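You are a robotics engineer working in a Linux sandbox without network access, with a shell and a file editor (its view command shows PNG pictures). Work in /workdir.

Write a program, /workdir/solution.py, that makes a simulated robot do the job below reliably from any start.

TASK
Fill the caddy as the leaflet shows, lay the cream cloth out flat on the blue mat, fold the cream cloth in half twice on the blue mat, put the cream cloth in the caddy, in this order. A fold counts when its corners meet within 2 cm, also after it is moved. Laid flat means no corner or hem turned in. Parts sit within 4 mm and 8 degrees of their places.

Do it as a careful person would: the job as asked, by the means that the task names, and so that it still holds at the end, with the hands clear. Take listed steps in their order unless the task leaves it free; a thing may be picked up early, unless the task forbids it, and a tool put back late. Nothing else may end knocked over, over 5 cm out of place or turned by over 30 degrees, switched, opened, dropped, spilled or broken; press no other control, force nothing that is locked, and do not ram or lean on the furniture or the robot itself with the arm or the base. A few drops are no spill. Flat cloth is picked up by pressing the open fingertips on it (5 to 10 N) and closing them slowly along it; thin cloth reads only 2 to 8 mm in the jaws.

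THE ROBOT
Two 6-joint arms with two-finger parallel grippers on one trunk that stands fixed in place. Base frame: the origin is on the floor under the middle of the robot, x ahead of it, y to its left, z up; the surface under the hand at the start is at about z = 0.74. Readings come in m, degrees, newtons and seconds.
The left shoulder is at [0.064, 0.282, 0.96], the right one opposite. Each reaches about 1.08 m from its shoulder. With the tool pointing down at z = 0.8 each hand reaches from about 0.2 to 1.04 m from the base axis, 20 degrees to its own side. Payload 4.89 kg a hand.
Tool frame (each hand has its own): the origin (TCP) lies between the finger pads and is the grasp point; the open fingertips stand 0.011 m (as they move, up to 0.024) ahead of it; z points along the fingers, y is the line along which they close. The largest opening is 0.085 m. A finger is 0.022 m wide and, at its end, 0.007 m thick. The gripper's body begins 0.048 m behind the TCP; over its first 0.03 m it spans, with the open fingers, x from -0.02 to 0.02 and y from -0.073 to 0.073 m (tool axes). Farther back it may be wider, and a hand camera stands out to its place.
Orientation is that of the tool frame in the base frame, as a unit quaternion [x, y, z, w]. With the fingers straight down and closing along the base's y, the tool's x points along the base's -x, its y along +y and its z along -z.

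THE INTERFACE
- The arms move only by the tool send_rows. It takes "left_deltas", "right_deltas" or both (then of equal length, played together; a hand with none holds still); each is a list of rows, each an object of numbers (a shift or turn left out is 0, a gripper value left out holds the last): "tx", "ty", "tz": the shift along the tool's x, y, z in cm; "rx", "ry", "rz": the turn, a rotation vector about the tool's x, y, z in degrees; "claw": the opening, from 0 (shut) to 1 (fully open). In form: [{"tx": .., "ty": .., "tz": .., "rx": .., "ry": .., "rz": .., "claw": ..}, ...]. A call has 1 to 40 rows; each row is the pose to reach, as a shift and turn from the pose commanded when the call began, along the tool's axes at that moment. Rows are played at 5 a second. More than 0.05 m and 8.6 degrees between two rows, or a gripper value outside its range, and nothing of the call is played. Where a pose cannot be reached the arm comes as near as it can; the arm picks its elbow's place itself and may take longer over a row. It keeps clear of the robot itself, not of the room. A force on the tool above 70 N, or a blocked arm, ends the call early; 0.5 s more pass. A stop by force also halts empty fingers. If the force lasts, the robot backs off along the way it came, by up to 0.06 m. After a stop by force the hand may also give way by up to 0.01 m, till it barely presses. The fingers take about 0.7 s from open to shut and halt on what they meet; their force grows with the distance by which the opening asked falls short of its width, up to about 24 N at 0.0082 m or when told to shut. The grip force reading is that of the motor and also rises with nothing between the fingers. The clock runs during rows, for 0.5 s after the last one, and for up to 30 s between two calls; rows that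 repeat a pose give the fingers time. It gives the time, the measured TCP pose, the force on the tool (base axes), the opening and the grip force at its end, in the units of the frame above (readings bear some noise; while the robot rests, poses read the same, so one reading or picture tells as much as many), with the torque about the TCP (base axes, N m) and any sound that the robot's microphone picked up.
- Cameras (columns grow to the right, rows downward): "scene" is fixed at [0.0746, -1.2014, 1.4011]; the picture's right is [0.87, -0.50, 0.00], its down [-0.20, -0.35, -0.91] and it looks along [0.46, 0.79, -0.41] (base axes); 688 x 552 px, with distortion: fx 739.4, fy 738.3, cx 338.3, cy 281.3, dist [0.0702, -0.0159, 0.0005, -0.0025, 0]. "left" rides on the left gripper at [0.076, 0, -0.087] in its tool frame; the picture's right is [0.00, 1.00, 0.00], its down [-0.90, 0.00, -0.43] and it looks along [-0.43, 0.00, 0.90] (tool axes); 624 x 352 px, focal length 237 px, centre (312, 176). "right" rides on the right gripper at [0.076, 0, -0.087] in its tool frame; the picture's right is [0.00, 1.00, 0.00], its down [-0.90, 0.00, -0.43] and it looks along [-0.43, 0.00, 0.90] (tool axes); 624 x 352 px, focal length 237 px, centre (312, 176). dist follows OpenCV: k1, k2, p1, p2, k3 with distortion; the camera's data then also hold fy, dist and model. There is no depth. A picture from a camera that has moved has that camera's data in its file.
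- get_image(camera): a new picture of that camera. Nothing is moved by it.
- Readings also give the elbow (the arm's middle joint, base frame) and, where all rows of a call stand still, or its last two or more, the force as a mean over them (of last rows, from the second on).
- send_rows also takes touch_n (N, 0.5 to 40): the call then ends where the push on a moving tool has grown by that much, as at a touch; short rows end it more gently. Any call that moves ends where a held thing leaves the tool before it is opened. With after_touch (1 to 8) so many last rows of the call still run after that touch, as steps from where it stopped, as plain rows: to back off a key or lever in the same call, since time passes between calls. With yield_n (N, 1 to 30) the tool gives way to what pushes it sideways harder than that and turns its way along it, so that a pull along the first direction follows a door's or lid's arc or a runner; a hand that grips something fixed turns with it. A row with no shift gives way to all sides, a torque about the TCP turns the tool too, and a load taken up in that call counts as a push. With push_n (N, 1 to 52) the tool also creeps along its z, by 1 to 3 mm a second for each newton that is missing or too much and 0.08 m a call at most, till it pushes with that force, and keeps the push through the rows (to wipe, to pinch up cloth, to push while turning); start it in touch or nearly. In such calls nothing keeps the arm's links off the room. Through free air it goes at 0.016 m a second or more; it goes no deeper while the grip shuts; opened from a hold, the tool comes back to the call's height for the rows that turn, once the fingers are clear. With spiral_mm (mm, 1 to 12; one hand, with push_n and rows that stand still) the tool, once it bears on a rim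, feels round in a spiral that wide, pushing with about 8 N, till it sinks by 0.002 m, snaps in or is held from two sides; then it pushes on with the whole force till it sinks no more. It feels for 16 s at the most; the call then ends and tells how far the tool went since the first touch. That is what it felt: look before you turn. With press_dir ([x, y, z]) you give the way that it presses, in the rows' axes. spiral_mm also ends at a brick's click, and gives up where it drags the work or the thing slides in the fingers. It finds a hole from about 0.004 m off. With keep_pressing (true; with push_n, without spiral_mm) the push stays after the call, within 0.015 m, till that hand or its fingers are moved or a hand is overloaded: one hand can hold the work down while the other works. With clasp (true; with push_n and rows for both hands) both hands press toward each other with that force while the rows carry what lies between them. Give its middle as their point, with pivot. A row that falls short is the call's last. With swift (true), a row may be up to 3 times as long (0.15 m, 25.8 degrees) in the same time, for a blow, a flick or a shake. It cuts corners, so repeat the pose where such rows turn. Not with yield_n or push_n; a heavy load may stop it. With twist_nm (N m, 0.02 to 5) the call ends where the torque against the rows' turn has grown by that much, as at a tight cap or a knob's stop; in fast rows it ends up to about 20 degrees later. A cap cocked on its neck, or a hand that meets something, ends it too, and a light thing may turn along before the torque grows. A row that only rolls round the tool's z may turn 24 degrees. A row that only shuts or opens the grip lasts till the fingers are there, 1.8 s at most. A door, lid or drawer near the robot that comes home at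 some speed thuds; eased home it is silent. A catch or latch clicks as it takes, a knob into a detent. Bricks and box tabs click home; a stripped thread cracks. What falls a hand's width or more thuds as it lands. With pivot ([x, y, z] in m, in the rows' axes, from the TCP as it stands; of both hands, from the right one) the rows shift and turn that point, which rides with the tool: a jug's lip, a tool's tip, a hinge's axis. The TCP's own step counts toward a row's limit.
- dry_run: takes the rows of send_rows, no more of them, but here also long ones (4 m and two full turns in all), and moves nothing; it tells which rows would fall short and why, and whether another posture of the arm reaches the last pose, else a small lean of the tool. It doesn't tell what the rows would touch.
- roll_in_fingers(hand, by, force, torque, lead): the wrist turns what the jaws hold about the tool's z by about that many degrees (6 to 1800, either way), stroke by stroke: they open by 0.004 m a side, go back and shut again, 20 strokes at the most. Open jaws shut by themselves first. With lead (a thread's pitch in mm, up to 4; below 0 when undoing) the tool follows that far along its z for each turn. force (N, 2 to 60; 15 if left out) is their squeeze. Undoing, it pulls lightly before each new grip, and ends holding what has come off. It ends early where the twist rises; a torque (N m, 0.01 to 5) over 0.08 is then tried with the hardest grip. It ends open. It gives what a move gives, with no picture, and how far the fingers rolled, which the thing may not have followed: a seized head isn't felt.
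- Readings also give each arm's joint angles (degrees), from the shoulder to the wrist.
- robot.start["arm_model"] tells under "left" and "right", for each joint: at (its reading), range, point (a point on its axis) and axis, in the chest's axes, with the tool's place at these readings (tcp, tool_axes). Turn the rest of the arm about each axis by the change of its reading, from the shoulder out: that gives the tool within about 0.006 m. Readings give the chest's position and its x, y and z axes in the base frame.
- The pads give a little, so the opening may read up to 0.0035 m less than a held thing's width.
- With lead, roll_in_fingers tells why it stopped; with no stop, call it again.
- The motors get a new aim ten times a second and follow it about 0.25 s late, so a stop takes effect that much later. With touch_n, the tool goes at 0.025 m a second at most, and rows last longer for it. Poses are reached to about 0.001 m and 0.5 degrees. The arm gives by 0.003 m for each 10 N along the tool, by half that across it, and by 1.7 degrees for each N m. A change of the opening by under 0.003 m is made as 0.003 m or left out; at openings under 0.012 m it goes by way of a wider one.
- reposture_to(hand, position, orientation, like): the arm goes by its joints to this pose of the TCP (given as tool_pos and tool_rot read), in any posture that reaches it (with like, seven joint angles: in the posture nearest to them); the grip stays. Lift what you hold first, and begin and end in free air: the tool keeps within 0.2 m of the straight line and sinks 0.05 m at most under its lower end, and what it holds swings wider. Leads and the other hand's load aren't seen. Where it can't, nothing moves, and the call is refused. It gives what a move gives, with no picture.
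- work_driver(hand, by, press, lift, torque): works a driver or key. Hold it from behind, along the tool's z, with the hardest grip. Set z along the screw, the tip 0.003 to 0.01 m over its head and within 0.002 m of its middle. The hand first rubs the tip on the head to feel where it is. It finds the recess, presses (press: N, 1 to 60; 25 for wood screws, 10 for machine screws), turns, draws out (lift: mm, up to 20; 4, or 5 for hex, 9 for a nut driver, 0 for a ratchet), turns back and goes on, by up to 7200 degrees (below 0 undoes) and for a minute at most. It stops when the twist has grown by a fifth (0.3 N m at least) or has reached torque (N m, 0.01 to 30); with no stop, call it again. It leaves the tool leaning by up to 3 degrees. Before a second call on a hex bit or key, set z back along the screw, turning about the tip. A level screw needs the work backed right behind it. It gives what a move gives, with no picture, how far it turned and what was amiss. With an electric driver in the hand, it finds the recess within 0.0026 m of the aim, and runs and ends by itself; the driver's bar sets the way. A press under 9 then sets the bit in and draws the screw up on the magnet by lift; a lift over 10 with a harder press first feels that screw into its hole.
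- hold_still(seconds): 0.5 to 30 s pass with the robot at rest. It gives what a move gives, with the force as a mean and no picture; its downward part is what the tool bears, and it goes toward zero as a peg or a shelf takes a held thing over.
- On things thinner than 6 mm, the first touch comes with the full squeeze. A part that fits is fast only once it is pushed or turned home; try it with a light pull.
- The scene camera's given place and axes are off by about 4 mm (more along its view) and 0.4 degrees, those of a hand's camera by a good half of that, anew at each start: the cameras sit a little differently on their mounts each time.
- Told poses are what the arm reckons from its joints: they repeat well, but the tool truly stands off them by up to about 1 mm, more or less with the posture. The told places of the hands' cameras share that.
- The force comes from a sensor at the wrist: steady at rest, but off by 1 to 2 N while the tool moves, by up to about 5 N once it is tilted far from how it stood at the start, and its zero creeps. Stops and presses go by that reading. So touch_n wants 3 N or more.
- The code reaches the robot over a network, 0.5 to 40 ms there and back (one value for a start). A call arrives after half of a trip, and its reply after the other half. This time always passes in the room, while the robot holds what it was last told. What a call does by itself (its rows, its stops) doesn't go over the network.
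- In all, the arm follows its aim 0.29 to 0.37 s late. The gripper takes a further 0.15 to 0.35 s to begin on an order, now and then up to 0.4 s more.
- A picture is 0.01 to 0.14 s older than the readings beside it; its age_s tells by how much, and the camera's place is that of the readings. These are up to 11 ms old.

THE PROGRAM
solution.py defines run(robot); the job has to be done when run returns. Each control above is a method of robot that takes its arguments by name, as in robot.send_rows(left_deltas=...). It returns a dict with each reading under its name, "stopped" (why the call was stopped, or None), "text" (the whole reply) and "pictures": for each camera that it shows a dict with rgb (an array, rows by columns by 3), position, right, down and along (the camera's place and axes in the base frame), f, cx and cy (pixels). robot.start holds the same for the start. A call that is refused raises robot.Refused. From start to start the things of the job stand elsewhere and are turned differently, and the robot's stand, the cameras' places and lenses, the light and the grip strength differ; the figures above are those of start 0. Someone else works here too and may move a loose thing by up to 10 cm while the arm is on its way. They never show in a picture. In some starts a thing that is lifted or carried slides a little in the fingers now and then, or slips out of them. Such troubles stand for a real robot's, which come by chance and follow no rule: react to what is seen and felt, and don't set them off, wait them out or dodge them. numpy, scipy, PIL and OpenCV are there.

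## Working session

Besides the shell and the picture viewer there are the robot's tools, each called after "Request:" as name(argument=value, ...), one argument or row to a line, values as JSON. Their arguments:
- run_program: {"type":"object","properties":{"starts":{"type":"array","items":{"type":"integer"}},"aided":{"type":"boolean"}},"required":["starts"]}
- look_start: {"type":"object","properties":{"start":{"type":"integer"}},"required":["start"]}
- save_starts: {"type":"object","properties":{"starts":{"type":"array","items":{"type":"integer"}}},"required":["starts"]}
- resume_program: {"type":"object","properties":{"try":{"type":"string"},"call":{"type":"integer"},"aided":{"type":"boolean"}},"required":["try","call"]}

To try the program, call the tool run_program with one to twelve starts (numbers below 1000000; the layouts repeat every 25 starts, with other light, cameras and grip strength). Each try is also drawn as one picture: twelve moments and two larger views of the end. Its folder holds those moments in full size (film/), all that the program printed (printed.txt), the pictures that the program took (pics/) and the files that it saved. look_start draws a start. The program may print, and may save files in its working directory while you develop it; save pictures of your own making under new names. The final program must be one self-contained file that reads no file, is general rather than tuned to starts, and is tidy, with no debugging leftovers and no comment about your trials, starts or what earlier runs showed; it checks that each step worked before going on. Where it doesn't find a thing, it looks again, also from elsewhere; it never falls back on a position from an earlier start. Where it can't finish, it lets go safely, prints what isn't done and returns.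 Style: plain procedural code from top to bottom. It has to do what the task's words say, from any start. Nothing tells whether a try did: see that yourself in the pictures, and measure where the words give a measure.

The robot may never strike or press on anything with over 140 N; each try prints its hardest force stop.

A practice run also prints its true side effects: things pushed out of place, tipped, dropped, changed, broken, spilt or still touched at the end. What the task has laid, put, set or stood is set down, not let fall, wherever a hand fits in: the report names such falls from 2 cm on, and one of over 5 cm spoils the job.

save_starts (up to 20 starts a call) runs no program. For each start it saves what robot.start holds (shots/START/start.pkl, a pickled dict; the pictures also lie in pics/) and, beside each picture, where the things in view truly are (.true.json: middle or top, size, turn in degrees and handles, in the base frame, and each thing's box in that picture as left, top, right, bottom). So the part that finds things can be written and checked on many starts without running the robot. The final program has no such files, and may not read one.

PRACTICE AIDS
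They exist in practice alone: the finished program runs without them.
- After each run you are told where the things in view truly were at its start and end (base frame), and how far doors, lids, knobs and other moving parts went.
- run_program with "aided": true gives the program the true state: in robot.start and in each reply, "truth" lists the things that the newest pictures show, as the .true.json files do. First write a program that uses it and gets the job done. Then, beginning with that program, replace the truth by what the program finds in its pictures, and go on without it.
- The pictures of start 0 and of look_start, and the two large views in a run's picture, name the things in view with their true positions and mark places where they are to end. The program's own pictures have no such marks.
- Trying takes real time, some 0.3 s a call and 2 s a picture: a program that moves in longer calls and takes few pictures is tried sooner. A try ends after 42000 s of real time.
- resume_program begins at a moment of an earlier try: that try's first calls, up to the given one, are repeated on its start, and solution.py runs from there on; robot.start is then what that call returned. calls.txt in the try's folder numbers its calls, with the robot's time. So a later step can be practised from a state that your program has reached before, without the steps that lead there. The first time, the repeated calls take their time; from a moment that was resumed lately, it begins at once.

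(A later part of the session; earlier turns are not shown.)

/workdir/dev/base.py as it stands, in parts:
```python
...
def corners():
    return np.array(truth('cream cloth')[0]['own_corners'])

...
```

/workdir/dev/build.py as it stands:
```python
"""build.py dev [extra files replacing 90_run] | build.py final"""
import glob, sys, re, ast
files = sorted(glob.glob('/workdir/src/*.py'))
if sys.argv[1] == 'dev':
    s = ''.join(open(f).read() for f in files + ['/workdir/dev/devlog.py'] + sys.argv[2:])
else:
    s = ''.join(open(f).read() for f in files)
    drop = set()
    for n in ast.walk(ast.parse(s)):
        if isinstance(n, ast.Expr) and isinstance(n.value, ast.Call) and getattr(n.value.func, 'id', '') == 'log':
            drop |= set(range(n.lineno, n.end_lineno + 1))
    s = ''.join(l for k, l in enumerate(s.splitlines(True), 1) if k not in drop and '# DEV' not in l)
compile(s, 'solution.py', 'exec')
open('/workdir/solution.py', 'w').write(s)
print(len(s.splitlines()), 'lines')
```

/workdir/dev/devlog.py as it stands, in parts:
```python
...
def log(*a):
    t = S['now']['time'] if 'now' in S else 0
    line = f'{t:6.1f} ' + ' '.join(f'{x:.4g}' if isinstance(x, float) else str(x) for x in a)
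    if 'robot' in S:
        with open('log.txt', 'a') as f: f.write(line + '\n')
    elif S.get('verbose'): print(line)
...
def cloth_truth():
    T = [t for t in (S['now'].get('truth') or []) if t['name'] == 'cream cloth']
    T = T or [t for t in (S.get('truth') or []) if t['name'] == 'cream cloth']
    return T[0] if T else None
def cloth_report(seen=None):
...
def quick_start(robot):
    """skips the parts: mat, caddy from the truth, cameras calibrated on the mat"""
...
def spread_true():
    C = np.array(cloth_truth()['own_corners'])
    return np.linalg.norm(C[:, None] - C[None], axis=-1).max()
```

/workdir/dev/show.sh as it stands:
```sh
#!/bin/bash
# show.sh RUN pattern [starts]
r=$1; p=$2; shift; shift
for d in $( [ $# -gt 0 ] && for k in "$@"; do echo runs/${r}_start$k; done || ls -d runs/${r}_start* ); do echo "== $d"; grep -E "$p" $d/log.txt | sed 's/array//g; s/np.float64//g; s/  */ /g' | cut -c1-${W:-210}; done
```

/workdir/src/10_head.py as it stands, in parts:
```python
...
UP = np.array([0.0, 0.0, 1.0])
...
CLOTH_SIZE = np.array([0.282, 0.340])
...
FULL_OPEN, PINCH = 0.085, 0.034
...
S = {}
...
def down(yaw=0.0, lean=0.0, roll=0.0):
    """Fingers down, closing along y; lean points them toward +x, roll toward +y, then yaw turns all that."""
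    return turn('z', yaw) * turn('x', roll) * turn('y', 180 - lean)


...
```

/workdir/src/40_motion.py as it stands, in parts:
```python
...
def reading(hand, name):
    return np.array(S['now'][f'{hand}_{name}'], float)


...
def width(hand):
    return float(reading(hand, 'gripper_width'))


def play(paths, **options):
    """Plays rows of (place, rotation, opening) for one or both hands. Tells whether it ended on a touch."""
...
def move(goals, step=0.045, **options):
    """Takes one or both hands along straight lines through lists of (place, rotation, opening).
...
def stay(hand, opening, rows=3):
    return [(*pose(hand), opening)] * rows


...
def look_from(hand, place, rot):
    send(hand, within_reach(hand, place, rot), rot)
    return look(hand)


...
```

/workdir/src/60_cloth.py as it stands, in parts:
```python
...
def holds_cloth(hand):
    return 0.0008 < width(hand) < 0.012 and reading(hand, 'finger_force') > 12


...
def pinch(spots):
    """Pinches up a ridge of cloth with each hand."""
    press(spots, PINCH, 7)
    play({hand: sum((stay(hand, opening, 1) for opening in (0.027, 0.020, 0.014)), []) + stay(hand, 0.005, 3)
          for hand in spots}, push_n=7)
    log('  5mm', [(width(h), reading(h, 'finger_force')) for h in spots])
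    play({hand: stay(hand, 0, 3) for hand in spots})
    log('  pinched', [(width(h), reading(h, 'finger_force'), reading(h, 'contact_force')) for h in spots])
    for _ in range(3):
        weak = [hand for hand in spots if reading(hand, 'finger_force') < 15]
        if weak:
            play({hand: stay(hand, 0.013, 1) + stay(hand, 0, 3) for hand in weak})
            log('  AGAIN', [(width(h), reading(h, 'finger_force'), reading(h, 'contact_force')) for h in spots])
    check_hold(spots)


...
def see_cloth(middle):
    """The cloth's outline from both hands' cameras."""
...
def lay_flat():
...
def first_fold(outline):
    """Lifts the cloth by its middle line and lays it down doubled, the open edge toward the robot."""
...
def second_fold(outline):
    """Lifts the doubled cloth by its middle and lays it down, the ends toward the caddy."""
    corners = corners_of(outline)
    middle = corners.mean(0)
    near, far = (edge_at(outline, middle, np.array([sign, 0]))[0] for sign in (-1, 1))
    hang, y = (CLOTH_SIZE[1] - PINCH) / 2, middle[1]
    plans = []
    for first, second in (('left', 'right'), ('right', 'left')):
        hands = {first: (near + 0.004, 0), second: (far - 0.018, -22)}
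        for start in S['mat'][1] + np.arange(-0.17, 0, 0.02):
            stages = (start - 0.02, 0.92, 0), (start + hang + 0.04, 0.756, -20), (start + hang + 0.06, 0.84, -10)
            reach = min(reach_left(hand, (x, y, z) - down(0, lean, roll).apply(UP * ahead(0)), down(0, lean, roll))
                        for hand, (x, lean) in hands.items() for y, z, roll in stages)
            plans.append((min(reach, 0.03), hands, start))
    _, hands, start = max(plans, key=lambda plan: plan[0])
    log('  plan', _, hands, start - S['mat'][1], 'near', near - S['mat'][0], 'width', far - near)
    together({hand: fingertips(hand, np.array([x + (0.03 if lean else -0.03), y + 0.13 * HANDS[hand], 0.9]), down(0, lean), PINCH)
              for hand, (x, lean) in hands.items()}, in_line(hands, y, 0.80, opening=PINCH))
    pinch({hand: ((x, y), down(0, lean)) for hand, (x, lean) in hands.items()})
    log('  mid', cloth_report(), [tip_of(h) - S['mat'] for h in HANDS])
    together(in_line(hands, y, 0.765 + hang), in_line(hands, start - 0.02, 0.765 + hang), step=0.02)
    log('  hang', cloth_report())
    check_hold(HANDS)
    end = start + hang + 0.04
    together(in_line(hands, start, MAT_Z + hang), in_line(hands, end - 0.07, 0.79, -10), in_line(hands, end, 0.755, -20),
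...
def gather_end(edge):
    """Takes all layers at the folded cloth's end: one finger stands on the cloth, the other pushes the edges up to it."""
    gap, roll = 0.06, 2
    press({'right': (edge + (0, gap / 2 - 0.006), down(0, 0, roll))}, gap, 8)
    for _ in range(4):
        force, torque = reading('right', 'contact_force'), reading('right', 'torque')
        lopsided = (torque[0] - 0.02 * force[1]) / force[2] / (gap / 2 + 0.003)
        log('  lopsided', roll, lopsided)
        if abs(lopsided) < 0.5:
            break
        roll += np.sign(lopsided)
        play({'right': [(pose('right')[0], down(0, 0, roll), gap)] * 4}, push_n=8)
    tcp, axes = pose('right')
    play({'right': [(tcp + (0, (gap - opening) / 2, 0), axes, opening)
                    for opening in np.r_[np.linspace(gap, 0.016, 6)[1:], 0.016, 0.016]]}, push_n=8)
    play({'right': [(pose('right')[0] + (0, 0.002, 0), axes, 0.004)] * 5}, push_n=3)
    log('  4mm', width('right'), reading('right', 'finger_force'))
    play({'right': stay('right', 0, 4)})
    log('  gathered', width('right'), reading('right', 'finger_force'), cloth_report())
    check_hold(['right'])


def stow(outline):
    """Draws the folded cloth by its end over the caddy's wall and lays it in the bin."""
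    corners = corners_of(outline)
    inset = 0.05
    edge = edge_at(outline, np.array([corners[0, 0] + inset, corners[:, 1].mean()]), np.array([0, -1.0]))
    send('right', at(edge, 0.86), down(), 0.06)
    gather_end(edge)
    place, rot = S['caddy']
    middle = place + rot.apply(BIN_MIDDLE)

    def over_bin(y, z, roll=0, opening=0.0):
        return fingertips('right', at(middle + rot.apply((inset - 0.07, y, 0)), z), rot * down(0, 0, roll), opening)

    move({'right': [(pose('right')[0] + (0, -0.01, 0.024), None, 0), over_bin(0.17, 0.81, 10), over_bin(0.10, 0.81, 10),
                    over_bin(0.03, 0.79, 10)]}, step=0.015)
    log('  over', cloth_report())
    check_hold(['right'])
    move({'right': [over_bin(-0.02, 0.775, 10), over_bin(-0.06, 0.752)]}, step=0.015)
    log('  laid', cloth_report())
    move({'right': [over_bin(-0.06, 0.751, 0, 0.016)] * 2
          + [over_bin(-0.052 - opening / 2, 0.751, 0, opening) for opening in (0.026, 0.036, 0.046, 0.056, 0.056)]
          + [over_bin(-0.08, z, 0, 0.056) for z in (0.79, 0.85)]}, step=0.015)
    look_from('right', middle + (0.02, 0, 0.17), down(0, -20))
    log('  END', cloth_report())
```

```bash
cd /workdir && W=300 dev/show.sh 041 .
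```

```text
== runs/041_start20
 7.4 first: 3.3 5N 0.0s left joints allow a turn about the tool's z of: [60.0, -280.0]
 11.9 13.0: 12.9 0N 1.8s left joints allow a turn about the tool's z of: [60.0, -280.0] | 5.0: 3.7 0N 1.3s left joints allow a turn about the tool's z of: [60.0, -280.0] | 0: 1.5 37N 1.4s left joints allow a turn about the tool's z of: [60.0, -280.0] 0.9
 20.5 13.0: 13.7 0N 1.3s left joints allow a turn about the tool's z of: [60.0, -280.0] | 8.0: 8.1 0N 1.6s left joints allow a turn about the tool's z of: [60.0, -280.0] | 0: 1.5 19N 5.7s left joints allow a turn about the tool's z of: [60.0, -280.0] 0.8
 42.0 13.0: 12.6 0N 1.0s left joints allow a turn about the tool's z of: [60.0, -280.0] | 2.0: 1.5 3N 2.7s left joints allow a turn about the tool's z of: [60.0, -280.0] | 0: 1.5 3N 5.7s left joints allow a turn about the tool's z of: [60.0, -280.0] | 0: 1.5 3N 0.8s left joints allow a turn about th
 46.2 13.0: 12.9 0N 1.3s left joints allow a turn about the tool's z of: [60.0, -280.0] | 3.5: 3.3 1N 1.6s left joints allow a turn about the tool's z of: [60.0, -280.0] | 0: 1.1 37N 1.3s left joints allow a turn about the tool's z of: [60.0, -280.0] 2.1
 54.3 13.0: 13.3 0N 1.0s left joints allow a turn about the tool's z of: [60.0, -280.0] | 5.0: 2.2 0N 5.9s left joints allow a turn about the tool's z of: [60.0, -280.0] | 0: 1.1 37N 1.2s left joints allow a turn about the tool's z of: [60.0, -280.0] 2.3
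 75.4 13.0: 13.3 0N 1.3s left joints allow a turn about the tool's z of: [60.0, -280.0] | 8.0: 8.9 0N 2.0s left joints allow a turn about the tool's z of: [60.0, -280.0] | 0: 1.5 14N 5.7s left joints allow a turn about the tool's z of: [60.0, -280.0] | 0: 1.5 14N 0.9s left joints allow a turn about 
 96.9 13.0: 12.6 0N 1.3s left joints allow a turn about the tool's z of: [60.0, -280.0] | 2.0: 1.5 10N 2.4s left joints allow a turn about the tool's z of: [60.0, -280.0] | 0: 1.9 1N 5.7s left joints allow a turn about the tool's z of: [60.0, -280.0] | 0: 1.9 1N 0.8s left joints allow a turn about t
 101.5 13.0: 12.9 0N 1.3s left joints allow a turn about the tool's z of: [60.0, -280.0] | 3.5: 3.3 0N 2.1s left joints allow a turn about the tool's z of: [60.0, -280.0] | 0: 1.1 36N 1.2s left joints allow a turn about the tool's z of: [60.0, -280.0] 0.3
 110.1 13.0: 13.3 0N 1.3s left joints allow a turn about the tool's z of: [60.0, -280.0] | 5.0: 2.2 0N 5.8s left joints allow a turn about the tool's z of: [60.0, -280.0] | 0: 1.1 37N 1.5s left joints allow a turn about the tool's z of: [60.0, -280.0] 0.5
 115.5 13.0: 13.3 0N 1.2s left joints allow a turn about the tool's z of: [60.0, -280.0] | 8.0: 8.1 0N 2.7s left joints allow a turn about the tool's z of: [60.0, -280.0] | 0: 1.5 21N 1.5s left joints allow a turn about the tool's z of: [60.0, -280.0] 0.7
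 136.8 13.0: 13.3 0N 1.0s left joints allow a turn about the tool's z of: [60.0, -280.0] | 2.0: 1.5 5N 2.5s left joints allow a turn about the tool's z of: [60.0, -280.0] | 0: 1.5 5N 5.7s left joints allow a turn about the tool's z of: [60.0, -280.0] | 0: 1.5 5N 0.8s left joints allow a turn about t
 145.2 13.0: 12.9 0N 1.3s left joints allow a turn about the tool's z of: [60.0, -280.0] | 3.5: 3.7 0N 5.8s left joints allow a turn about the tool's z of: [60.0, -280.0] | 0: 1.1 36N 1.3s left joints allow a turn about the tool's z of: [60.0, -280.0] 1
 153.3 13.0: 13.3 0N 1.0s left joints allow a turn about the tool's z of: [60.0, -280.0] | 5.0: 2.2 0N 5.9s left joints allow a turn about the tool's z of: [60.0, -280.0] | 0: 1.1 36N 1.2s left joints allow a turn about the tool's z of: [60.0, -280.0] 1
 161.9 13.0: 13.3 0N 1.3s left joints allow a turn about the tool's z of: [60.0, -280.0] | 8.0: 5.2 0N 5.8s left joints allow a turn about the tool's z of: [60.0, -280.0] | 0: 1.1 37N 1.5s left joints allow a turn about the tool's z of: [60.0, -280.0] 2.8
 183.3 13.0: 13.3 0N 1.2s left joints allow a turn about the tool's z of: [60.0, -280.0] | 2.0: 1.9 1N 2.4s left joints allow a turn about the tool's z of: [60.0, -280.0] | 0: 1.9 1N 5.6s left joints allow a turn about the tool's z of: [60.0, -280.0] | 0: 1.9 0N 0.9s left joints allow a turn about t
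 188.5 13.0: 12.9 0N 1.3s left joints allow a turn about the tool's z of: [60.0, -280.0] | 3.5: 3.3 0N 2.2s left joints allow a turn about the tool's z of: [60.0, -280.0] | 0: 1.1 38N 1.7s left joints allow a turn about the tool's z of: [60.0, -280.0] 2.6
== runs/041_start45
 7.5 first: 3.6 2N 0.0s left joints allow a turn about the tool's z of: [60.0, -280.0]
 16.1 13.0: 13.7 0N 1.6s left joints allow a turn about the tool's z of: [60.0, -280.0] | 5.0: 5.3 0N 5.8s left joints allow a turn about the tool's z of: [60.0, -280.0] | 0: 1.7 40N 1.2s left joints allow a turn about the tool's z of: [60.0, -280.0] -0.2
 20.8 13.0: 12.3 0N 1.2s left joints allow a turn about the tool's z of: [60.0, -280.0] | 8.0: 5.9 0N 2.3s left joints allow a turn about the tool's z of: [60.0, -280.0] | 0: 1.7 36N 1.2s left joints allow a turn about the tool's z of: [60.0, -280.0] 0.2
 25.5 13.0: 13.7 0N 1.2s left joints allow a turn about the tool's z of: [60.0, -280.0] | 2.0: 2.0 2N 2.3s left joints allow a turn about the tool's z of: [60.0, -280.0] | 0: 1.7 40N 1.2s left joints allow a turn about the tool's z of: [60.0, -280.0] -0.1
 33.7 13.0: 13.7 0N 1.2s left joints allow a turn about the tool's z of: [60.0, -280.0] | 3.5: 2.8 0N 5.8s left joints allow a turn about the tool's z of: [60.0, -280.0] | 0: 1.7 40N 1.2s left joints allow a turn about the tool's z of: [60.0, -280.0] 1.8
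 37.8 13.0: 13.2 0N 1.2s left joints allow a turn about the tool's z of: [60.0, -280.0] | 5.0: 2.8 0N 1.4s left joints allow a turn about the tool's z of: [60.0, -280.0] | 0: 1.7 40N 1.5s left joints allow a turn about the tool's z of: [60.0, -280.0] -0.8
 46.0 13.0: 13.2 0N 1.2s left joints allow a turn about the tool's z of: [60.0, -280.0] | 8.0: 4.8 0N 5.8s left joints allow a turn about the tool's z of: [60.0, -280.0] | 0: 1.7 40N 1.2s left joints allow a turn about the tool's z of: [60.0, -280.0] -1
 54.2 13.0: 13.7 0N 1.0s left joints allow a turn about the tool's z of: [60.0, -280.0] | 2.0: 1.7 14N 1.6s left joints allow a turn about the tool's z of: [60.0, -280.0] | 0: 1.7 15N 5.6s left joints allow a turn about the tool's z of: [60.0, -280.0] -0.7
 62.5 13.0: 12.9 0N 1.3s left joints allow a turn about the tool's z of: [60.0, -280.0] | 3.5: 3.6 1N 5.8s left joints allow a turn about the tool's z of: [60.0, -280.0] | 0: 1.7 40N 1.2s left joints allow a turn about the tool's z of: [60.0, -280.0] -0.4
 70.7 13.0: 13.2 0N 1.2s left joints allow a turn about the tool's z of: [60.0, -280.0] | 5.0: 2.8 0N 5.8s left joints allow a turn about the tool's z of: [60.0, -280.0] | 0: 1.7 40N 1.2s left joints allow a turn about the tool's z of: [60.0, -280.0] -0.4
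 79.0 13.0: 13.2 0N 1.2s left joints allow a turn about the tool's z of: [60.0, -280.0] | 8.0: 4.8 0N 5.8s left joints allow a turn about the tool's z of: [60.0, -280.0] | 0: 1.7 40N 1.3s left joints allow a turn about the tool's z of: [60.0, -280.0] -0.7
 83.8 13.0: 13.2 0N 1.2s left joints allow a turn about the tool's z of: [60.0, -280.0] | 2.0: 2.0 2N 2.4s left joints allow a turn about the tool's z of: [60.0, -280.0] | 0: 1.7 39N 1.2s left joints allow a turn about the tool's z of: [60.0, -280.0] -0.1
 92.2 13.0: 13.2 0N 1.2s left joints allow a turn about the tool's z of: [60.0, -280.0] | 3.5: 2.8 0N 5.8s left joints allow a turn about the tool's z of: [60.0, -280.0] | 0: 1.7 40N 1.4s left joints allow a turn about the tool's z of: [60.0, -280.0] 0.3
 100.5 13.0: 13.2 0N 1.3s left joints allow a turn about the tool's z of: [60.0, -280.0] | 5.0: 2.8 0N 5.8s left joints allow a turn about the tool's z of: [60.0, -280.0] | 0: 1.7 40N 1.2s left joints allow a turn about the tool's z of: [60.0, -280.0] 0.2
 108.9 13.0: 13.2 0N 1.2s left joints allow a turn about the tool's z of: [60.0, -280.0] | 8.0: 4.8 0N 5.8s left joints allow a turn about the tool's z of: [60.0, -280.0] | 0: 1.7 40N 1.4s left joints allow a turn about the tool's z of: [60.0, -280.0] 0.7
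 113.7 13.0: 13.2 0N 1.2s left joints allow a turn about the tool's z of: [60.0, -280.0] | 2.0: 5.9 1N 2.2s left joints allow a turn about the tool's z of: [60.0, -280.0] | 0: 1.7 40N 1.4s left joints allow a turn about the tool's z of: [60.0, -280.0] 0.3
 122.2 13.0: 13.2 0N 1.4s left joints allow a turn about the tool's z of: [60.0, -280.0] | 3.5: 2.8 0N 5.9s left joints allow a turn about the tool's z of: [60.0, -280.0] | 0: 1.7 40N 1.2s left joints allow a turn about the tool's z of: [60.0, -280.0] 0.6
```

```bash
cd /workdir
python3 - <<'E'
s = open('src/60_cloth.py').read()
s = s.replace("return 0.0008 < width(hand) < 0.012 and reading(hand, 'finger_force') > 12","return 0.0008 < width(hand) < 0.014 and reading(hand, 'finger_force') > 3")
s = s.replace("stay(hand, 0.005, 3)","stay(hand, 0.004, 3)")
s = s.replace("play({hand: stay(hand, 0.013, 1) + stay(hand, 0, 3) for hand in weak})","""play({hand: stay(hand, 0.013, 1) + stay(hand, 0.004, 1) for hand in weak})
            play({hand: stay(hand, 0, 1) for hand in weak})""")
s = s.replace("""    hang, y = (CLOTH_SIZE[1] - PINCH) / 2, middle[1]
""","""    hang, y = (CLOTH_SIZE[1] - PINCH) / 2, corners[[0, 3], 1].mean() - 0.007
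    A, a, B, b = S['V2']  # DEV
""")
s = s.replace("hands = {first: (near + 0.004, 0), second: (far - 0.018, -22)}","hands = {first: (near + a, A), second: (far - b, B)}")
s = s.replace("(0.03 if lean else -0.03)","(0.03 if lean < 0 else -0.03)")
s = s.replace("""axes, 0.004)] * 5}, push_n=3)""","""axes, 0.001)] * 5}, push_n=3)""")
s = s.replace("""    play({'right': stay('right', 0, 4)})
    log('  gathered'""","""    log('  gathered'""")
a = s.index("    move({'right': [over_bin(-0.02, 0.775, 10)")
s = s[:a] + '''    z, end = S['V3']  # DEV
    move({'right': [over_bin(-0.02, 0.775, 10), over_bin(end, z)]}, step=0.015)
    log('  laid', width('right'), reading('right', 'finger_force'), cloth_report())
    move({'right': [over_bin(end, z, 0, 0.016)] * 2
          + [over_bin(end + 0.008 - opening / 2, z, 0, opening) for opening in (0.026, 0.036, 0.046, 0.056, 0.056)]
          + [over_bin(end - 0.02, z, 0, 0.056) for z in (0.79, 0.85)]}, step=0.015)
    look_from('right', middle + (0.02, 0, 0.17), down(0, -20))
    log('  END', cloth_report())
'''
open('src/60_cloth.py','w').write(s)
E
cat > dev/c1.py <<'E'

def close_views():
    c = np.array(cloth_truth()['own_corners']).mean(0)
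    for yaw, lean, d in ((45, 0, 0.01), (45, 30, 0.0), (0, 20, 0.0), (90, 20, 0.0)):
        rot = down(yaw, lean)
        look_from('right', c + (d, d, 0.075) - rot.apply(UP) * 0.0, rot)

def run(robot):
    quick_start(robot)
    n = int(os.getcwd().split('start')[-1])
    k = STARTS.index(n)
    S['V2'] = [(20, 0.0153, -10, 0.019), (12, 0.014, -16, 0.0185), (0, -0.002, -22, 0.018), (30, 0.0165, -4, 0.018)][k % 4]
    S['V3'] = [(0.757, -0.06), (0.763, -0.06), (0.77, -0.06)][k // 4]
    log('VARIANT', S['V2'], S['V3'])
    try:
        outline = lay_flat()
        log('FOLD1'); first_fold(outline)
        outline = see_cloth(S['mat'] - (0.09, 0, 0))
        log('FOLD2'); second_fold(outline)
        outline = see_cloth(np.array(cloth_truth()['own_corners']).mean(0) + (0.07, 0.08, 0))
        if spread_true() < 0.05:
            close_views()
            log('STOW'); stow(outline)
    except Trouble as trouble:
        log('GAVE UP', trouble)
STARTS = [4, 9, 18, 20, 29, 34, 43, 45, 54, 59, 68, 70]
E
python3 dev/build.py dev dev/c1.py
```

```text
1420 lines
```

Request:
run_program(
  starts=[4,9,18,20,29,34,43,45,54,59,68,70],
  aided=true,
)

```text
start 4: the program ran to its end; ended at 240 s after 109 calls; force stops 0; side effects: none; picture: runs/042_start4/film.png
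truly, at the start (base frame, m): blue starch bottle middle [0.716, 0.271, 0.803], turned 68.0 degrees; yellow stain stick middle [0.926, 0.381, 0.786], turned 6.0 degrees; round clothes brush middle [0.797, 0.227, 0.793], turned 91.0 degrees; green lint roll middle [0.858, 0.297, 0.79], turned -24.0 degrees; orange stopper middle [0.736, 0.377, 0.752], turned -155.0 degrees; cream cloth middle [0.567, 0.287, 0.739], its own corners [[0.445, 0.455, 0.701], [0.443, 0.12, 0.715], [0.709, 0.124, 0.745], [0.696, 0.456, 0.741]], 94% lying open; blue mat top [0.675, -0.055, 0.744], turned -90.0 degrees; caddy top [0.623, -0.425, 0.744], turned -90.0 degrees; caddy middle [0.66, -0.425, 0.772], turned -90.0 degrees
truly, at the end (base frame, m): blue starch bottle middle [0.716, 0.271, 0.803], turned 68.0 degrees; yellow stain stick middle [0.926, 0.381, 0.786], turned 6.0 degrees; round clothes brush middle [0.797, 0.227, 0.793], turned 91.0 degrees; green lint roll middle [0.858, 0.297, 0.79], turned -24.0 degrees; orange stopper middle [0.736, 0.377, 0.752], turned -155.0 degrees; cream cloth middle [0.623, -0.442, 0.753], its own corners [[0.58, -0.507, 0.756], [0.558, -0.524, 0.751], [0.56, -0.522, 0.747], [0.577, -0.501, 0.753]], 23% lying open; blue mat top [0.675, -0.055, 0.744], turned -90.0 degrees; caddy top [0.623, -0.425, 0.744], turned -90.0 degrees; caddy middle [0.66, -0.425, 0.772], turned -90.0 degrees

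start 9: the program ran to its end; ended at 166 s after 84 calls; force stops 0; side effects: none; picture: runs/042_start9/film.png
truly, at the start (base frame, m): blue starch bottle middle [0.924, 0.105, 0.803], turned -161.0 degrees; yellow stain stick middle [0.784, 0.079, 0.786], turned 73.0 degrees; round clothes brush middle [0.828, 0.219, 0.793], turned -81.0 degrees; green lint roll middle [0.817, 0.144, 0.79], turned 40.0 degrees; orange stopper middle [0.915, 0.241, 0.752], turned -5.0 degrees; cream cloth middle [0.639, 0.214, 0.74], its own corners [[0.511, 0.404, 0.741], [0.489, 0.065, 0.719], [0.758, 0.03, 0.745], [0.791, 0.369, 0.741]], 100% lying open; blue mat top [0.725, -0.155, 0.744], turned -90.0 degrees; caddy top [0.673, -0.525, 0.744], turned -90.0 degrees
truly, at the end (base frame, m): blue starch bottle middle [0.957, 0.112, 0.803], turned -148.0 degrees; yellow stain stick middle [0.784, 0.079, 0.786], turned 73.0 degrees; round clothes brush middle [0.828, 0.219, 0.793], turned -81.0 degrees; green lint roll middle [0.767, 0.204, 0.762], turned 40.0 degrees; orange stopper middle [0.915, 0.241, 0.752], turned -5.0 degrees; cream cloth middle [0.671, -0.541, 0.751], its own corners [[0.611, -0.611, 0.746], [0.622, -0.621, 0.747], [0.622, -0.61, 0.745], [0.616, -0.613, 0.746]], 24% lying open; blue mat top [0.725, -0.155, 0.744], turned -90.0 degrees; caddy top [0.673, -0.525, 0.744], turned -90.0 degrees; caddy middle [0.71, -0.525, 0.772], turned -90.0 degrees

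start 18: the program ran to its end; ended at 179 s after 81 calls; force stops 0; side effects: none; picture: runs/042_start18/film.png
truly, at the start (base frame, m): blue starch bottle middle [0.941, 0.138, 0.803], turned 56.0 degrees; yellow stain stick middle [0.891, 0.354, 0.786], turned -137.0 degrees; round clothes brush middle [0.9, 0.267, 0.793], turned 124.0 degrees; green lint roll middle [0.96, 0.354, 0.79], turned 3.0 degrees; orange stopper middle [0.848, 0.174, 0.752], turned -172.0 degrees; cream cloth middle [0.667, 0.247, 0.739], its own corners [[0.544, 0.43, 0.715], [0.547, 0.09, 0.698], [0.795, 0.07, 0.745], [0.809, 0.411, 0.741]], 96% lying open; blue mat top [0.775, -0.105, 0.744], turned -90.0 degrees; caddy top [0.723, -0.475, 0.744], turned -90.0 degrees
truly, at the end (base frame, m): blue starch bottle middle [0.941, 0.138, 0.803], turned 56.0 degrees; yellow stain stick middle [0.891, 0.354, 0.786], turned -137.0 degrees; round clothes brush middle [0.9, 0.267, 0.793], turned 124.0 degrees; green lint roll middle [0.96, 0.354, 0.79], turned 3.0 degrees; orange stopper middle [0.848, 0.174, 0.752], turned -172.0 degrees; cream cloth middle [0.718, -0.5, 0.754], its own corners [[0.654, -0.569, 0.746], [0.665, -0.571, 0.75], [0.667, -0.569, 0.747], [0.67, -0.561, 0.745]], 24% lying open; blue mat top [0.775, -0.105, 0.744], turned -90.0 degrees; caddy top [0.723, -0.475, 0.744], turned -90.0 degrees; caddy middle [0.76, -0.475, 0.772], turned -90.0 degrees

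start 20: the program ran to its end; ended at 173 s after 83 calls; force stops 0; side effects: none; picture: runs/042_start20/film.png
truly, at the start (base frame, m): blue starch bottle middle [0.93, 0.282, 0.803], turned 66.0 degrees; yellow stain stick middle [0.836, 0.348, 0.786], turned -12.0 degrees; round clothes brush middle [1.017, 0.3, 0.793], turned 179.0 degrees; green lint roll middle [0.861, 0.459, 0.79], turned 57.0 degrees; orange stopper middle [0.775, 0.333, 0.752], turned 77.0 degrees; cream cloth middle [0.623, 0.387, 0.74], its own corners [[0.493, 0.566, 0.716], [0.491, 0.226, 0.713], [0.757, 0.215, 0.745], [0.761, 0.555, 0.741]], 100% lying open; blue mat top [0.725, 0.045, 0.744], turned -90.0 degrees; caddy top [0.673, -0.325, 0.744], turned -90.0 degrees; caddy middle [0.71, -0.325, 0.772], turned -90.0 degrees
truly, at the end (base frame, m): blue starch bottle middle [0.93, 0.282, 0.803], turned 66.0 degrees; round clothes brush middle [1.017, 0.3, 0.793], turned 179.0 degrees; orange stopper middle [0.775, 0.333, 0.752], turned 77.0 degrees; cream cloth middle [0.677, -0.348, 0.752], its own corners [[0.604, -0.422, 0.746], [0.617, -0.413, 0.766], [0.625, -0.426, 0.747], [0.611, -0.424, 0.747]], 25% lying open; blue mat top [0.725, 0.045, 0.744], turned -90.0 degrees; caddy top [0.673, -0.325, 0.744], turned -90.0 degrees; caddy middle [0.71, -0.325, 0.772], turned -90.0 degrees

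start 29: the program ran to its end; ended at 192 s after 92 calls; force stops 0; side effects: none; picture: runs/042_start29/film.png
truly, at the start (base frame, m): blue starch bottle middle [0.716, 0.271, 0.803], turned 68.0 degrees; yellow stain stick middle [0.926, 0.381, 0.786], turned 6.0 degrees; round clothes brush middle [0.797, 0.227, 0.793], turned 91.0 degrees; green lint roll middle [0.858, 0.297, 0.79], turned -24.0 degrees; orange stopper middle [0.736, 0.377, 0.752], turned -155.0 degrees; cream cloth middle [0.567, 0.287, 0.739], its own corners [[0.445, 0.455, 0.701], [0.443, 0.12, 0.715], [0.709, 0.124, 0.745], [0.696, 0.456, 0.741]], 94% lying open; blue mat top [0.675, -0.055, 0.744], turned -90.0 degrees; caddy top [0.623, -0.425, 0.744], turned -90.0 degrees; caddy middle [0.66, -0.425, 0.772], turned -90.0 degrees
truly, at the end (base frame, m): blue starch bottle middle [0.716, 0.271, 0.803], turned 68.0 degrees; yellow stain stick middle [0.926, 0.381, 0.786], turned 6.0 degrees; round clothes brush middle [0.797, 0.227, 0.793], turned 91.0 degrees; green lint roll middle [0.858, 0.297, 0.79], turned -24.0 degrees; orange stopper middle [0.736, 0.377, 0.752], turned -155.0 degrees; cream cloth middle [0.615, -0.443, 0.751], its own corners [[0.571, -0.525, 0.746], [0.547, -0.519, 0.76], [0.565, -0.531, 0.746], [0.557, -0.525, 0.746]], 25% lying open; blue mat top [0.675, -0.055, 0.744], turned -90.0 degrees; caddy top [0.623, -0.425, 0.744], turned -90.0 degrees; caddy middle [0.66, -0.425, 0.772], turned -90.0 degrees

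start 34: the program ran to its end; ended at 185 s after 90 calls; force stops 0; side effects: none; picture: runs/042_start34/film.png
truly, at the start (base frame, m): blue starch bottle middle [0.924, 0.105, 0.803], turned -161.0 degrees; yellow stain stick middle [0.784, 0.079, 0.786], turned 73.0 degrees; round clothes brush middle [0.828, 0.219, 0.793], turned -81.0 degrees; green lint roll middle [0.817, 0.144, 0.79], turned 40.0 degrees; orange stopper middle [0.915, 0.241, 0.752], turned -5.0 degrees; cream cloth middle [0.639, 0.214, 0.74], its own corners [[0.511, 0.404, 0.741], [0.489, 0.065, 0.719], [0.758, 0.03, 0.745], [0.791, 0.369, 0.741]], 100% lying open; blue mat top [0.725, -0.155, 0.744], turned -90.0 degrees; caddy top [0.673, -0.525, 0.744], turned -90.0 degrees
truly, at the end (base frame, m): blue starch bottle middle [0.924, 0.105, 0.803], turned -161.0 degrees; yellow stain stick middle [0.784, 0.079, 0.786], turned 73.0 degrees; round clothes brush middle [0.828, 0.219, 0.793], turned -81.0 degrees; green lint roll middle [0.817, 0.144, 0.79], turned 40.0 degrees; orange stopper middle [0.915, 0.241, 0.752], turned -5.0 degrees; cream cloth middle [0.668, -0.537, 0.75], its own corners [[0.612, -0.614, 0.746], [0.602, -0.619, 0.756], [0.613, -0.619, 0.747], [0.608, -0.611, 0.751]], 25% lying open; blue mat top [0.725, -0.155, 0.744], turned -90.0 degrees; caddy top [0.673, -0.525, 0.744], turned -90.0 degrees; caddy middle [0.71, -0.525, 0.772], turned -90.0 degrees

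start 43: the program ran to its end; ended at 241 s after 110 calls; force stops 0; side effects: none; picture: runs/042_start43/film.png
truly, at the start (base frame, m): blue starch bottle middle [0.941, 0.137, 0.803], turned 56.0 degrees; yellow stain stick middle [0.891, 0.354, 0.786], turned -137.0 degrees; round clothes brush middle [0.9, 0.267, 0.793], turned 124.0 degrees; green lint roll middle [0.96, 0.353, 0.79], turned 3.0 degrees; orange stopper middle [0.848, 0.174, 0.752], turned -172.0 degrees; cream cloth middle [0.668, 0.247, 0.739], its own corners [[0.544, 0.43, 0.715], [0.547, 0.09, 0.698], [0.795, 0.07, 0.745], [0.809, 0.411, 0.741]], 96% lying open; blue mat top [0.775, -0.105, 0.744], turned -90.0 degrees; caddy top [0.723, -0.475, 0.744], turned -90.0 degrees
truly, at the end (base frame, m): blue starch bottle middle [0.941, 0.137, 0.803], turned 56.0 degrees; yellow stain stick middle [0.891, 0.354, 0.786], turned -137.0 degrees; round clothes brush middle [0.9, 0.267, 0.793], turned 124.0 degrees; green lint roll middle [0.96, 0.353, 0.79], turned 3.0 degrees; orange stopper middle [0.848, 0.174, 0.752], turned -172.0 degrees; cream cloth middle [0.72, -0.508, 0.753], its own corners [[0.656, -0.574, 0.745], [0.668, -0.585, 0.749], [0.663, -0.586, 0.749], [0.658, -0.577, 0.757]], 24% lying open; blue mat top [0.775, -0.105, 0.744], turned -90.0 degrees; caddy top [0.723, -0.475, 0.744], turned -90.0 degrees; caddy middle [0.76, -0.475, 0.772], turned -90.0 degrees

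start 45: the program ran to its end; ended at 188 s after 85 calls; force stops 0; side effects: none; picture: runs/042_start45/film.png
truly, at the start (base frame, m): blue starch bottle middle [0.93, 0.282, 0.803], turned 66.0 degrees; yellow stain stick middle [0.836, 0.348, 0.786], turned -12.0 degrees; round clothes brush middle [1.017, 0.3, 0.793], turned 179.0 degrees; green lint roll middle [0.861, 0.459, 0.79], turned 57.0 degrees; orange stopper middle [0.775, 0.333, 0.752], turned 77.0 degrees; cream cloth middle [0.623, 0.387, 0.74], its own corners [[0.493, 0.566, 0.716], [0.491, 0.226, 0.713], [0.757, 0.215, 0.745], [0.761, 0.555, 0.741]], 100% lying open; blue mat top [0.725, 0.045, 0.744], turned -90.0 degrees; caddy top [0.673, -0.325, 0.744], turned -90.0 degrees
truly, at the end (base frame, m): blue starch bottle middle [0.93, 0.282, 0.803], turned 66.0 degrees; yellow stain stick middle [0.836, 0.348, 0.786], turned -12.0 degrees; round clothes brush middle [1.017, 0.3, 0.793], turned 179.0 degrees; green lint roll middle [0.861, 0.459, 0.79], turned 57.0 degrees; orange stopper middle [0.775, 0.333, 0.752], turned 77.0 degrees; cream cloth middle [0.671, -0.349, 0.753], its own corners [[0.63, -0.423, 0.746], [0.62, -0.429, 0.756], [0.618, -0.431, 0.746], [0.6, -0.424, 0.746]], 25% lying open; blue mat top [0.725, 0.045, 0.744], turned -90.0 degrees; caddy top [0.673, -0.325, 0.744], turned -90.0 degrees; caddy middle [0.71, -0.325, 0.772], turned -90.0 degrees

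start 54: the program ran to its end; ended at 177 s after 81 calls; force stops 0; side effects: none; picture: runs/042_start54/film.png
truly, at the start (base frame, m): blue starch bottle middle [0.716, 0.271, 0.803], turned 68.0 degrees; yellow stain stick middle [0.926, 0.381, 0.786], turned 6.0 degrees; round clothes brush middle [0.797, 0.227, 0.793], turned 91.0 degrees; green lint roll middle [0.858, 0.297, 0.79], turned -24.0 degrees; orange stopper middle [0.736, 0.377, 0.752], turned -155.0 degrees; cream cloth middle [0.567, 0.287, 0.739], its own corners [[0.445, 0.455, 0.701], [0.443, 0.12, 0.715], [0.709, 0.124, 0.745], [0.696, 0.456, 0.741]], 94% lying open; blue mat top [0.675, -0.055, 0.744], turned -90.0 degrees; caddy top [0.623, -0.425, 0.744], turned -90.0 degrees; caddy middle [0.66, -0.425, 0.772], turned -90.0 degrees
truly, at the end (base frame, m): blue starch bottle middle [0.716, 0.271, 0.803], turned 68.0 degrees; yellow stain stick middle [0.926, 0.381, 0.786], turned 6.0 degrees; round clothes brush middle [0.797, 0.227, 0.793], turned 91.0 degrees; green lint roll middle [0.858, 0.297, 0.79], turned -24.0 degrees; orange stopper middle [0.736, 0.377, 0.752], turned -155.0 degrees; cream cloth middle [0.609, -0.443, 0.752], its own corners [[0.562, -0.515, 0.746], [0.555, -0.531, 0.76], [0.569, -0.531, 0.757], [0.56, -0.529, 0.756]], 24% lying open; blue mat top [0.675, -0.055, 0.744], turned -90.0 degrees; caddy top [0.623, -0.425, 0.744], turned -90.0 degrees; caddy middle [0.66, -0.425, 0.772], turned -90.0 degrees

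start 59: the program ran to its end; ended at 180 s after 87 calls; force stops 0; side effects: none; picture: runs/042_start59/film.png
truly, at the start (base frame, m): blue starch bottle middle [0.924, 0.105, 0.803], turned -161.0 degrees; yellow stain stick middle [0.784, 0.079, 0.786], turned 73.0 degrees; round clothes brush middle [0.828, 0.219, 0.793], turned -81.0 degrees; green lint roll middle [0.817, 0.144, 0.79], turned 40.0 degrees; orange stopper middle [0.915, 0.241, 0.752], turned -5.0 degrees; cream cloth middle [0.639, 0.214, 0.74], its own corners [[0.511, 0.404, 0.741], [0.489, 0.065, 0.719], [0.758, 0.03, 0.745], [0.791, 0.369, 0.741]], 100% lying open; blue mat top [0.725, -0.155, 0.744], turned -90.0 degrees; caddy top [0.673, -0.525, 0.744], turned -90.0 degrees; caddy middle [0.71, -0.525, 0.772], turned -90.0 degrees
truly, at the end (base frame, m): blue starch bottle middle [0.924, 0.105, 0.803], turned -161.0 degrees; yellow stain stick middle [0.784, 0.079, 0.786], turned 73.0 degrees; round clothes brush middle [0.828, 0.219, 0.793], turned -81.0 degrees; green lint roll middle [0.817, 0.144, 0.79], turned 40.0 degrees; orange stopper middle [0.915, 0.241, 0.752], turned -5.0 degrees; cream cloth middle [0.674, -0.545, 0.751], its own corners [[0.601, -0.608, 0.747], [0.622, -0.622, 0.747], [0.621, -0.616, 0.745], [0.616, -0.611, 0.746]], 25% lying open; blue mat top [0.725, -0.155, 0.744], turned -90.0 degrees; caddy top [0.673, -0.525, 0.744], turned -90.0 degrees; caddy middle [0.71, -0.525, 0.772], turned -90.0 degrees

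start 68: the program ran to its end; ended at 211 s after 108 calls; force stops 0; side effects: none; picture: runs/042_start68/film.png
truly, at the start (base frame, m): blue starch bottle middle [0.941, 0.137, 0.803], turned 56.0 degrees; yellow stain stick middle [0.891, 0.354, 0.786], turned -137.0 degrees; round clothes brush middle [0.9, 0.267, 0.793], turned 124.0 degrees; green lint roll middle [0.96, 0.353, 0.79], turned 3.0 degrees; orange stopper middle [0.848, 0.174, 0.752], turned -172.0 degrees; cream cloth middle [0.668, 0.247, 0.739], its own corners [[0.544, 0.43, 0.715], [0.547, 0.09, 0.698], [0.795, 0.07, 0.745], [0.809, 0.411, 0.741]], 96% lying open; blue mat top [0.775, -0.105, 0.744], turned -90.0 degrees; caddy top [0.723, -0.475, 0.744], turned -90.0 degrees
truly, at the end (base frame, m): blue starch bottle middle [0.941, 0.137, 0.803], turned 56.0 degrees; yellow stain stick middle [0.891, 0.354, 0.786], turned -137.0 degrees; round clothes brush middle [0.9, 0.267, 0.793], turned 124.0 degrees; green lint roll middle [0.96, 0.353, 0.79], turned 3.0 degrees; orange stopper middle [0.848, 0.174, 0.752], turned -172.0 degrees; cream cloth middle [0.719, -0.491, 0.752], its own corners [[0.656, -0.559, 0.746], [0.674, -0.571, 0.747], [0.674, -0.566, 0.745], [0.667, -0.562, 0.746]], 24% lying open; blue mat top [0.775, -0.105, 0.744], turned -90.0 degrees; caddy top [0.723, -0.475, 0.744], turned -90.0 degrees; caddy middle [0.76, -0.475, 0.772], turned -90.0 degrees

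start 70: the program ran to its end; ended at 184 s after 83 calls; force stops 0; side effects: none; picture: runs/042_start70/film.png
truly, at the start (base frame, m): blue starch bottle middle [0.93, 0.282, 0.803], turned 66.0 degrees; yellow stain stick middle [0.836, 0.348, 0.786], turned -12.0 degrees; round clothes brush middle [1.017, 0.3, 0.793], turned 179.0 degrees; green lint roll middle [0.861, 0.459, 0.79], turned 57.0 degrees; orange stopper middle [0.775, 0.333, 0.752], turned 77.0 degrees; cream cloth middle [0.623, 0.387, 0.74], its own corners [[0.493, 0.566, 0.716], [0.491, 0.226, 0.713], [0.757, 0.215, 0.745], [0.761, 0.555, 0.741]], 100% lying open; blue mat top [0.725, 0.045, 0.744], turned -90.0 degrees; caddy top [0.673, -0.325, 0.744], turned -90.0 degrees
truly, at the end (base frame, m): blue starch bottle middle [0.93, 0.282, 0.803], turned 66.0 degrees; yellow stain stick middle [0.836, 0.348, 0.786], turned -12.0 degrees; round clothes brush middle [1.017, 0.3, 0.793], turned 179.0 degrees; green lint roll middle [0.861, 0.459, 0.79], turned 57.0 degrees; orange stopper middle [0.775, 0.333, 0.752], turned 77.0 degrees; cream cloth middle [0.679, -0.346, 0.753], its own corners [[0.621, -0.429, 0.746], [0.626, -0.417, 0.775], [0.634, -0.42, 0.748], [0.634, -0.42, 0.745]], 23% lying open; blue mat top [0.725, 0.045, 0.744], turned -90.0 degrees; caddy top [0.673, -0.325, 0.744], turned -90.0 degrees; caddy middle [0.71, -0.325, 0.772], turned -90.0 degrees
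```

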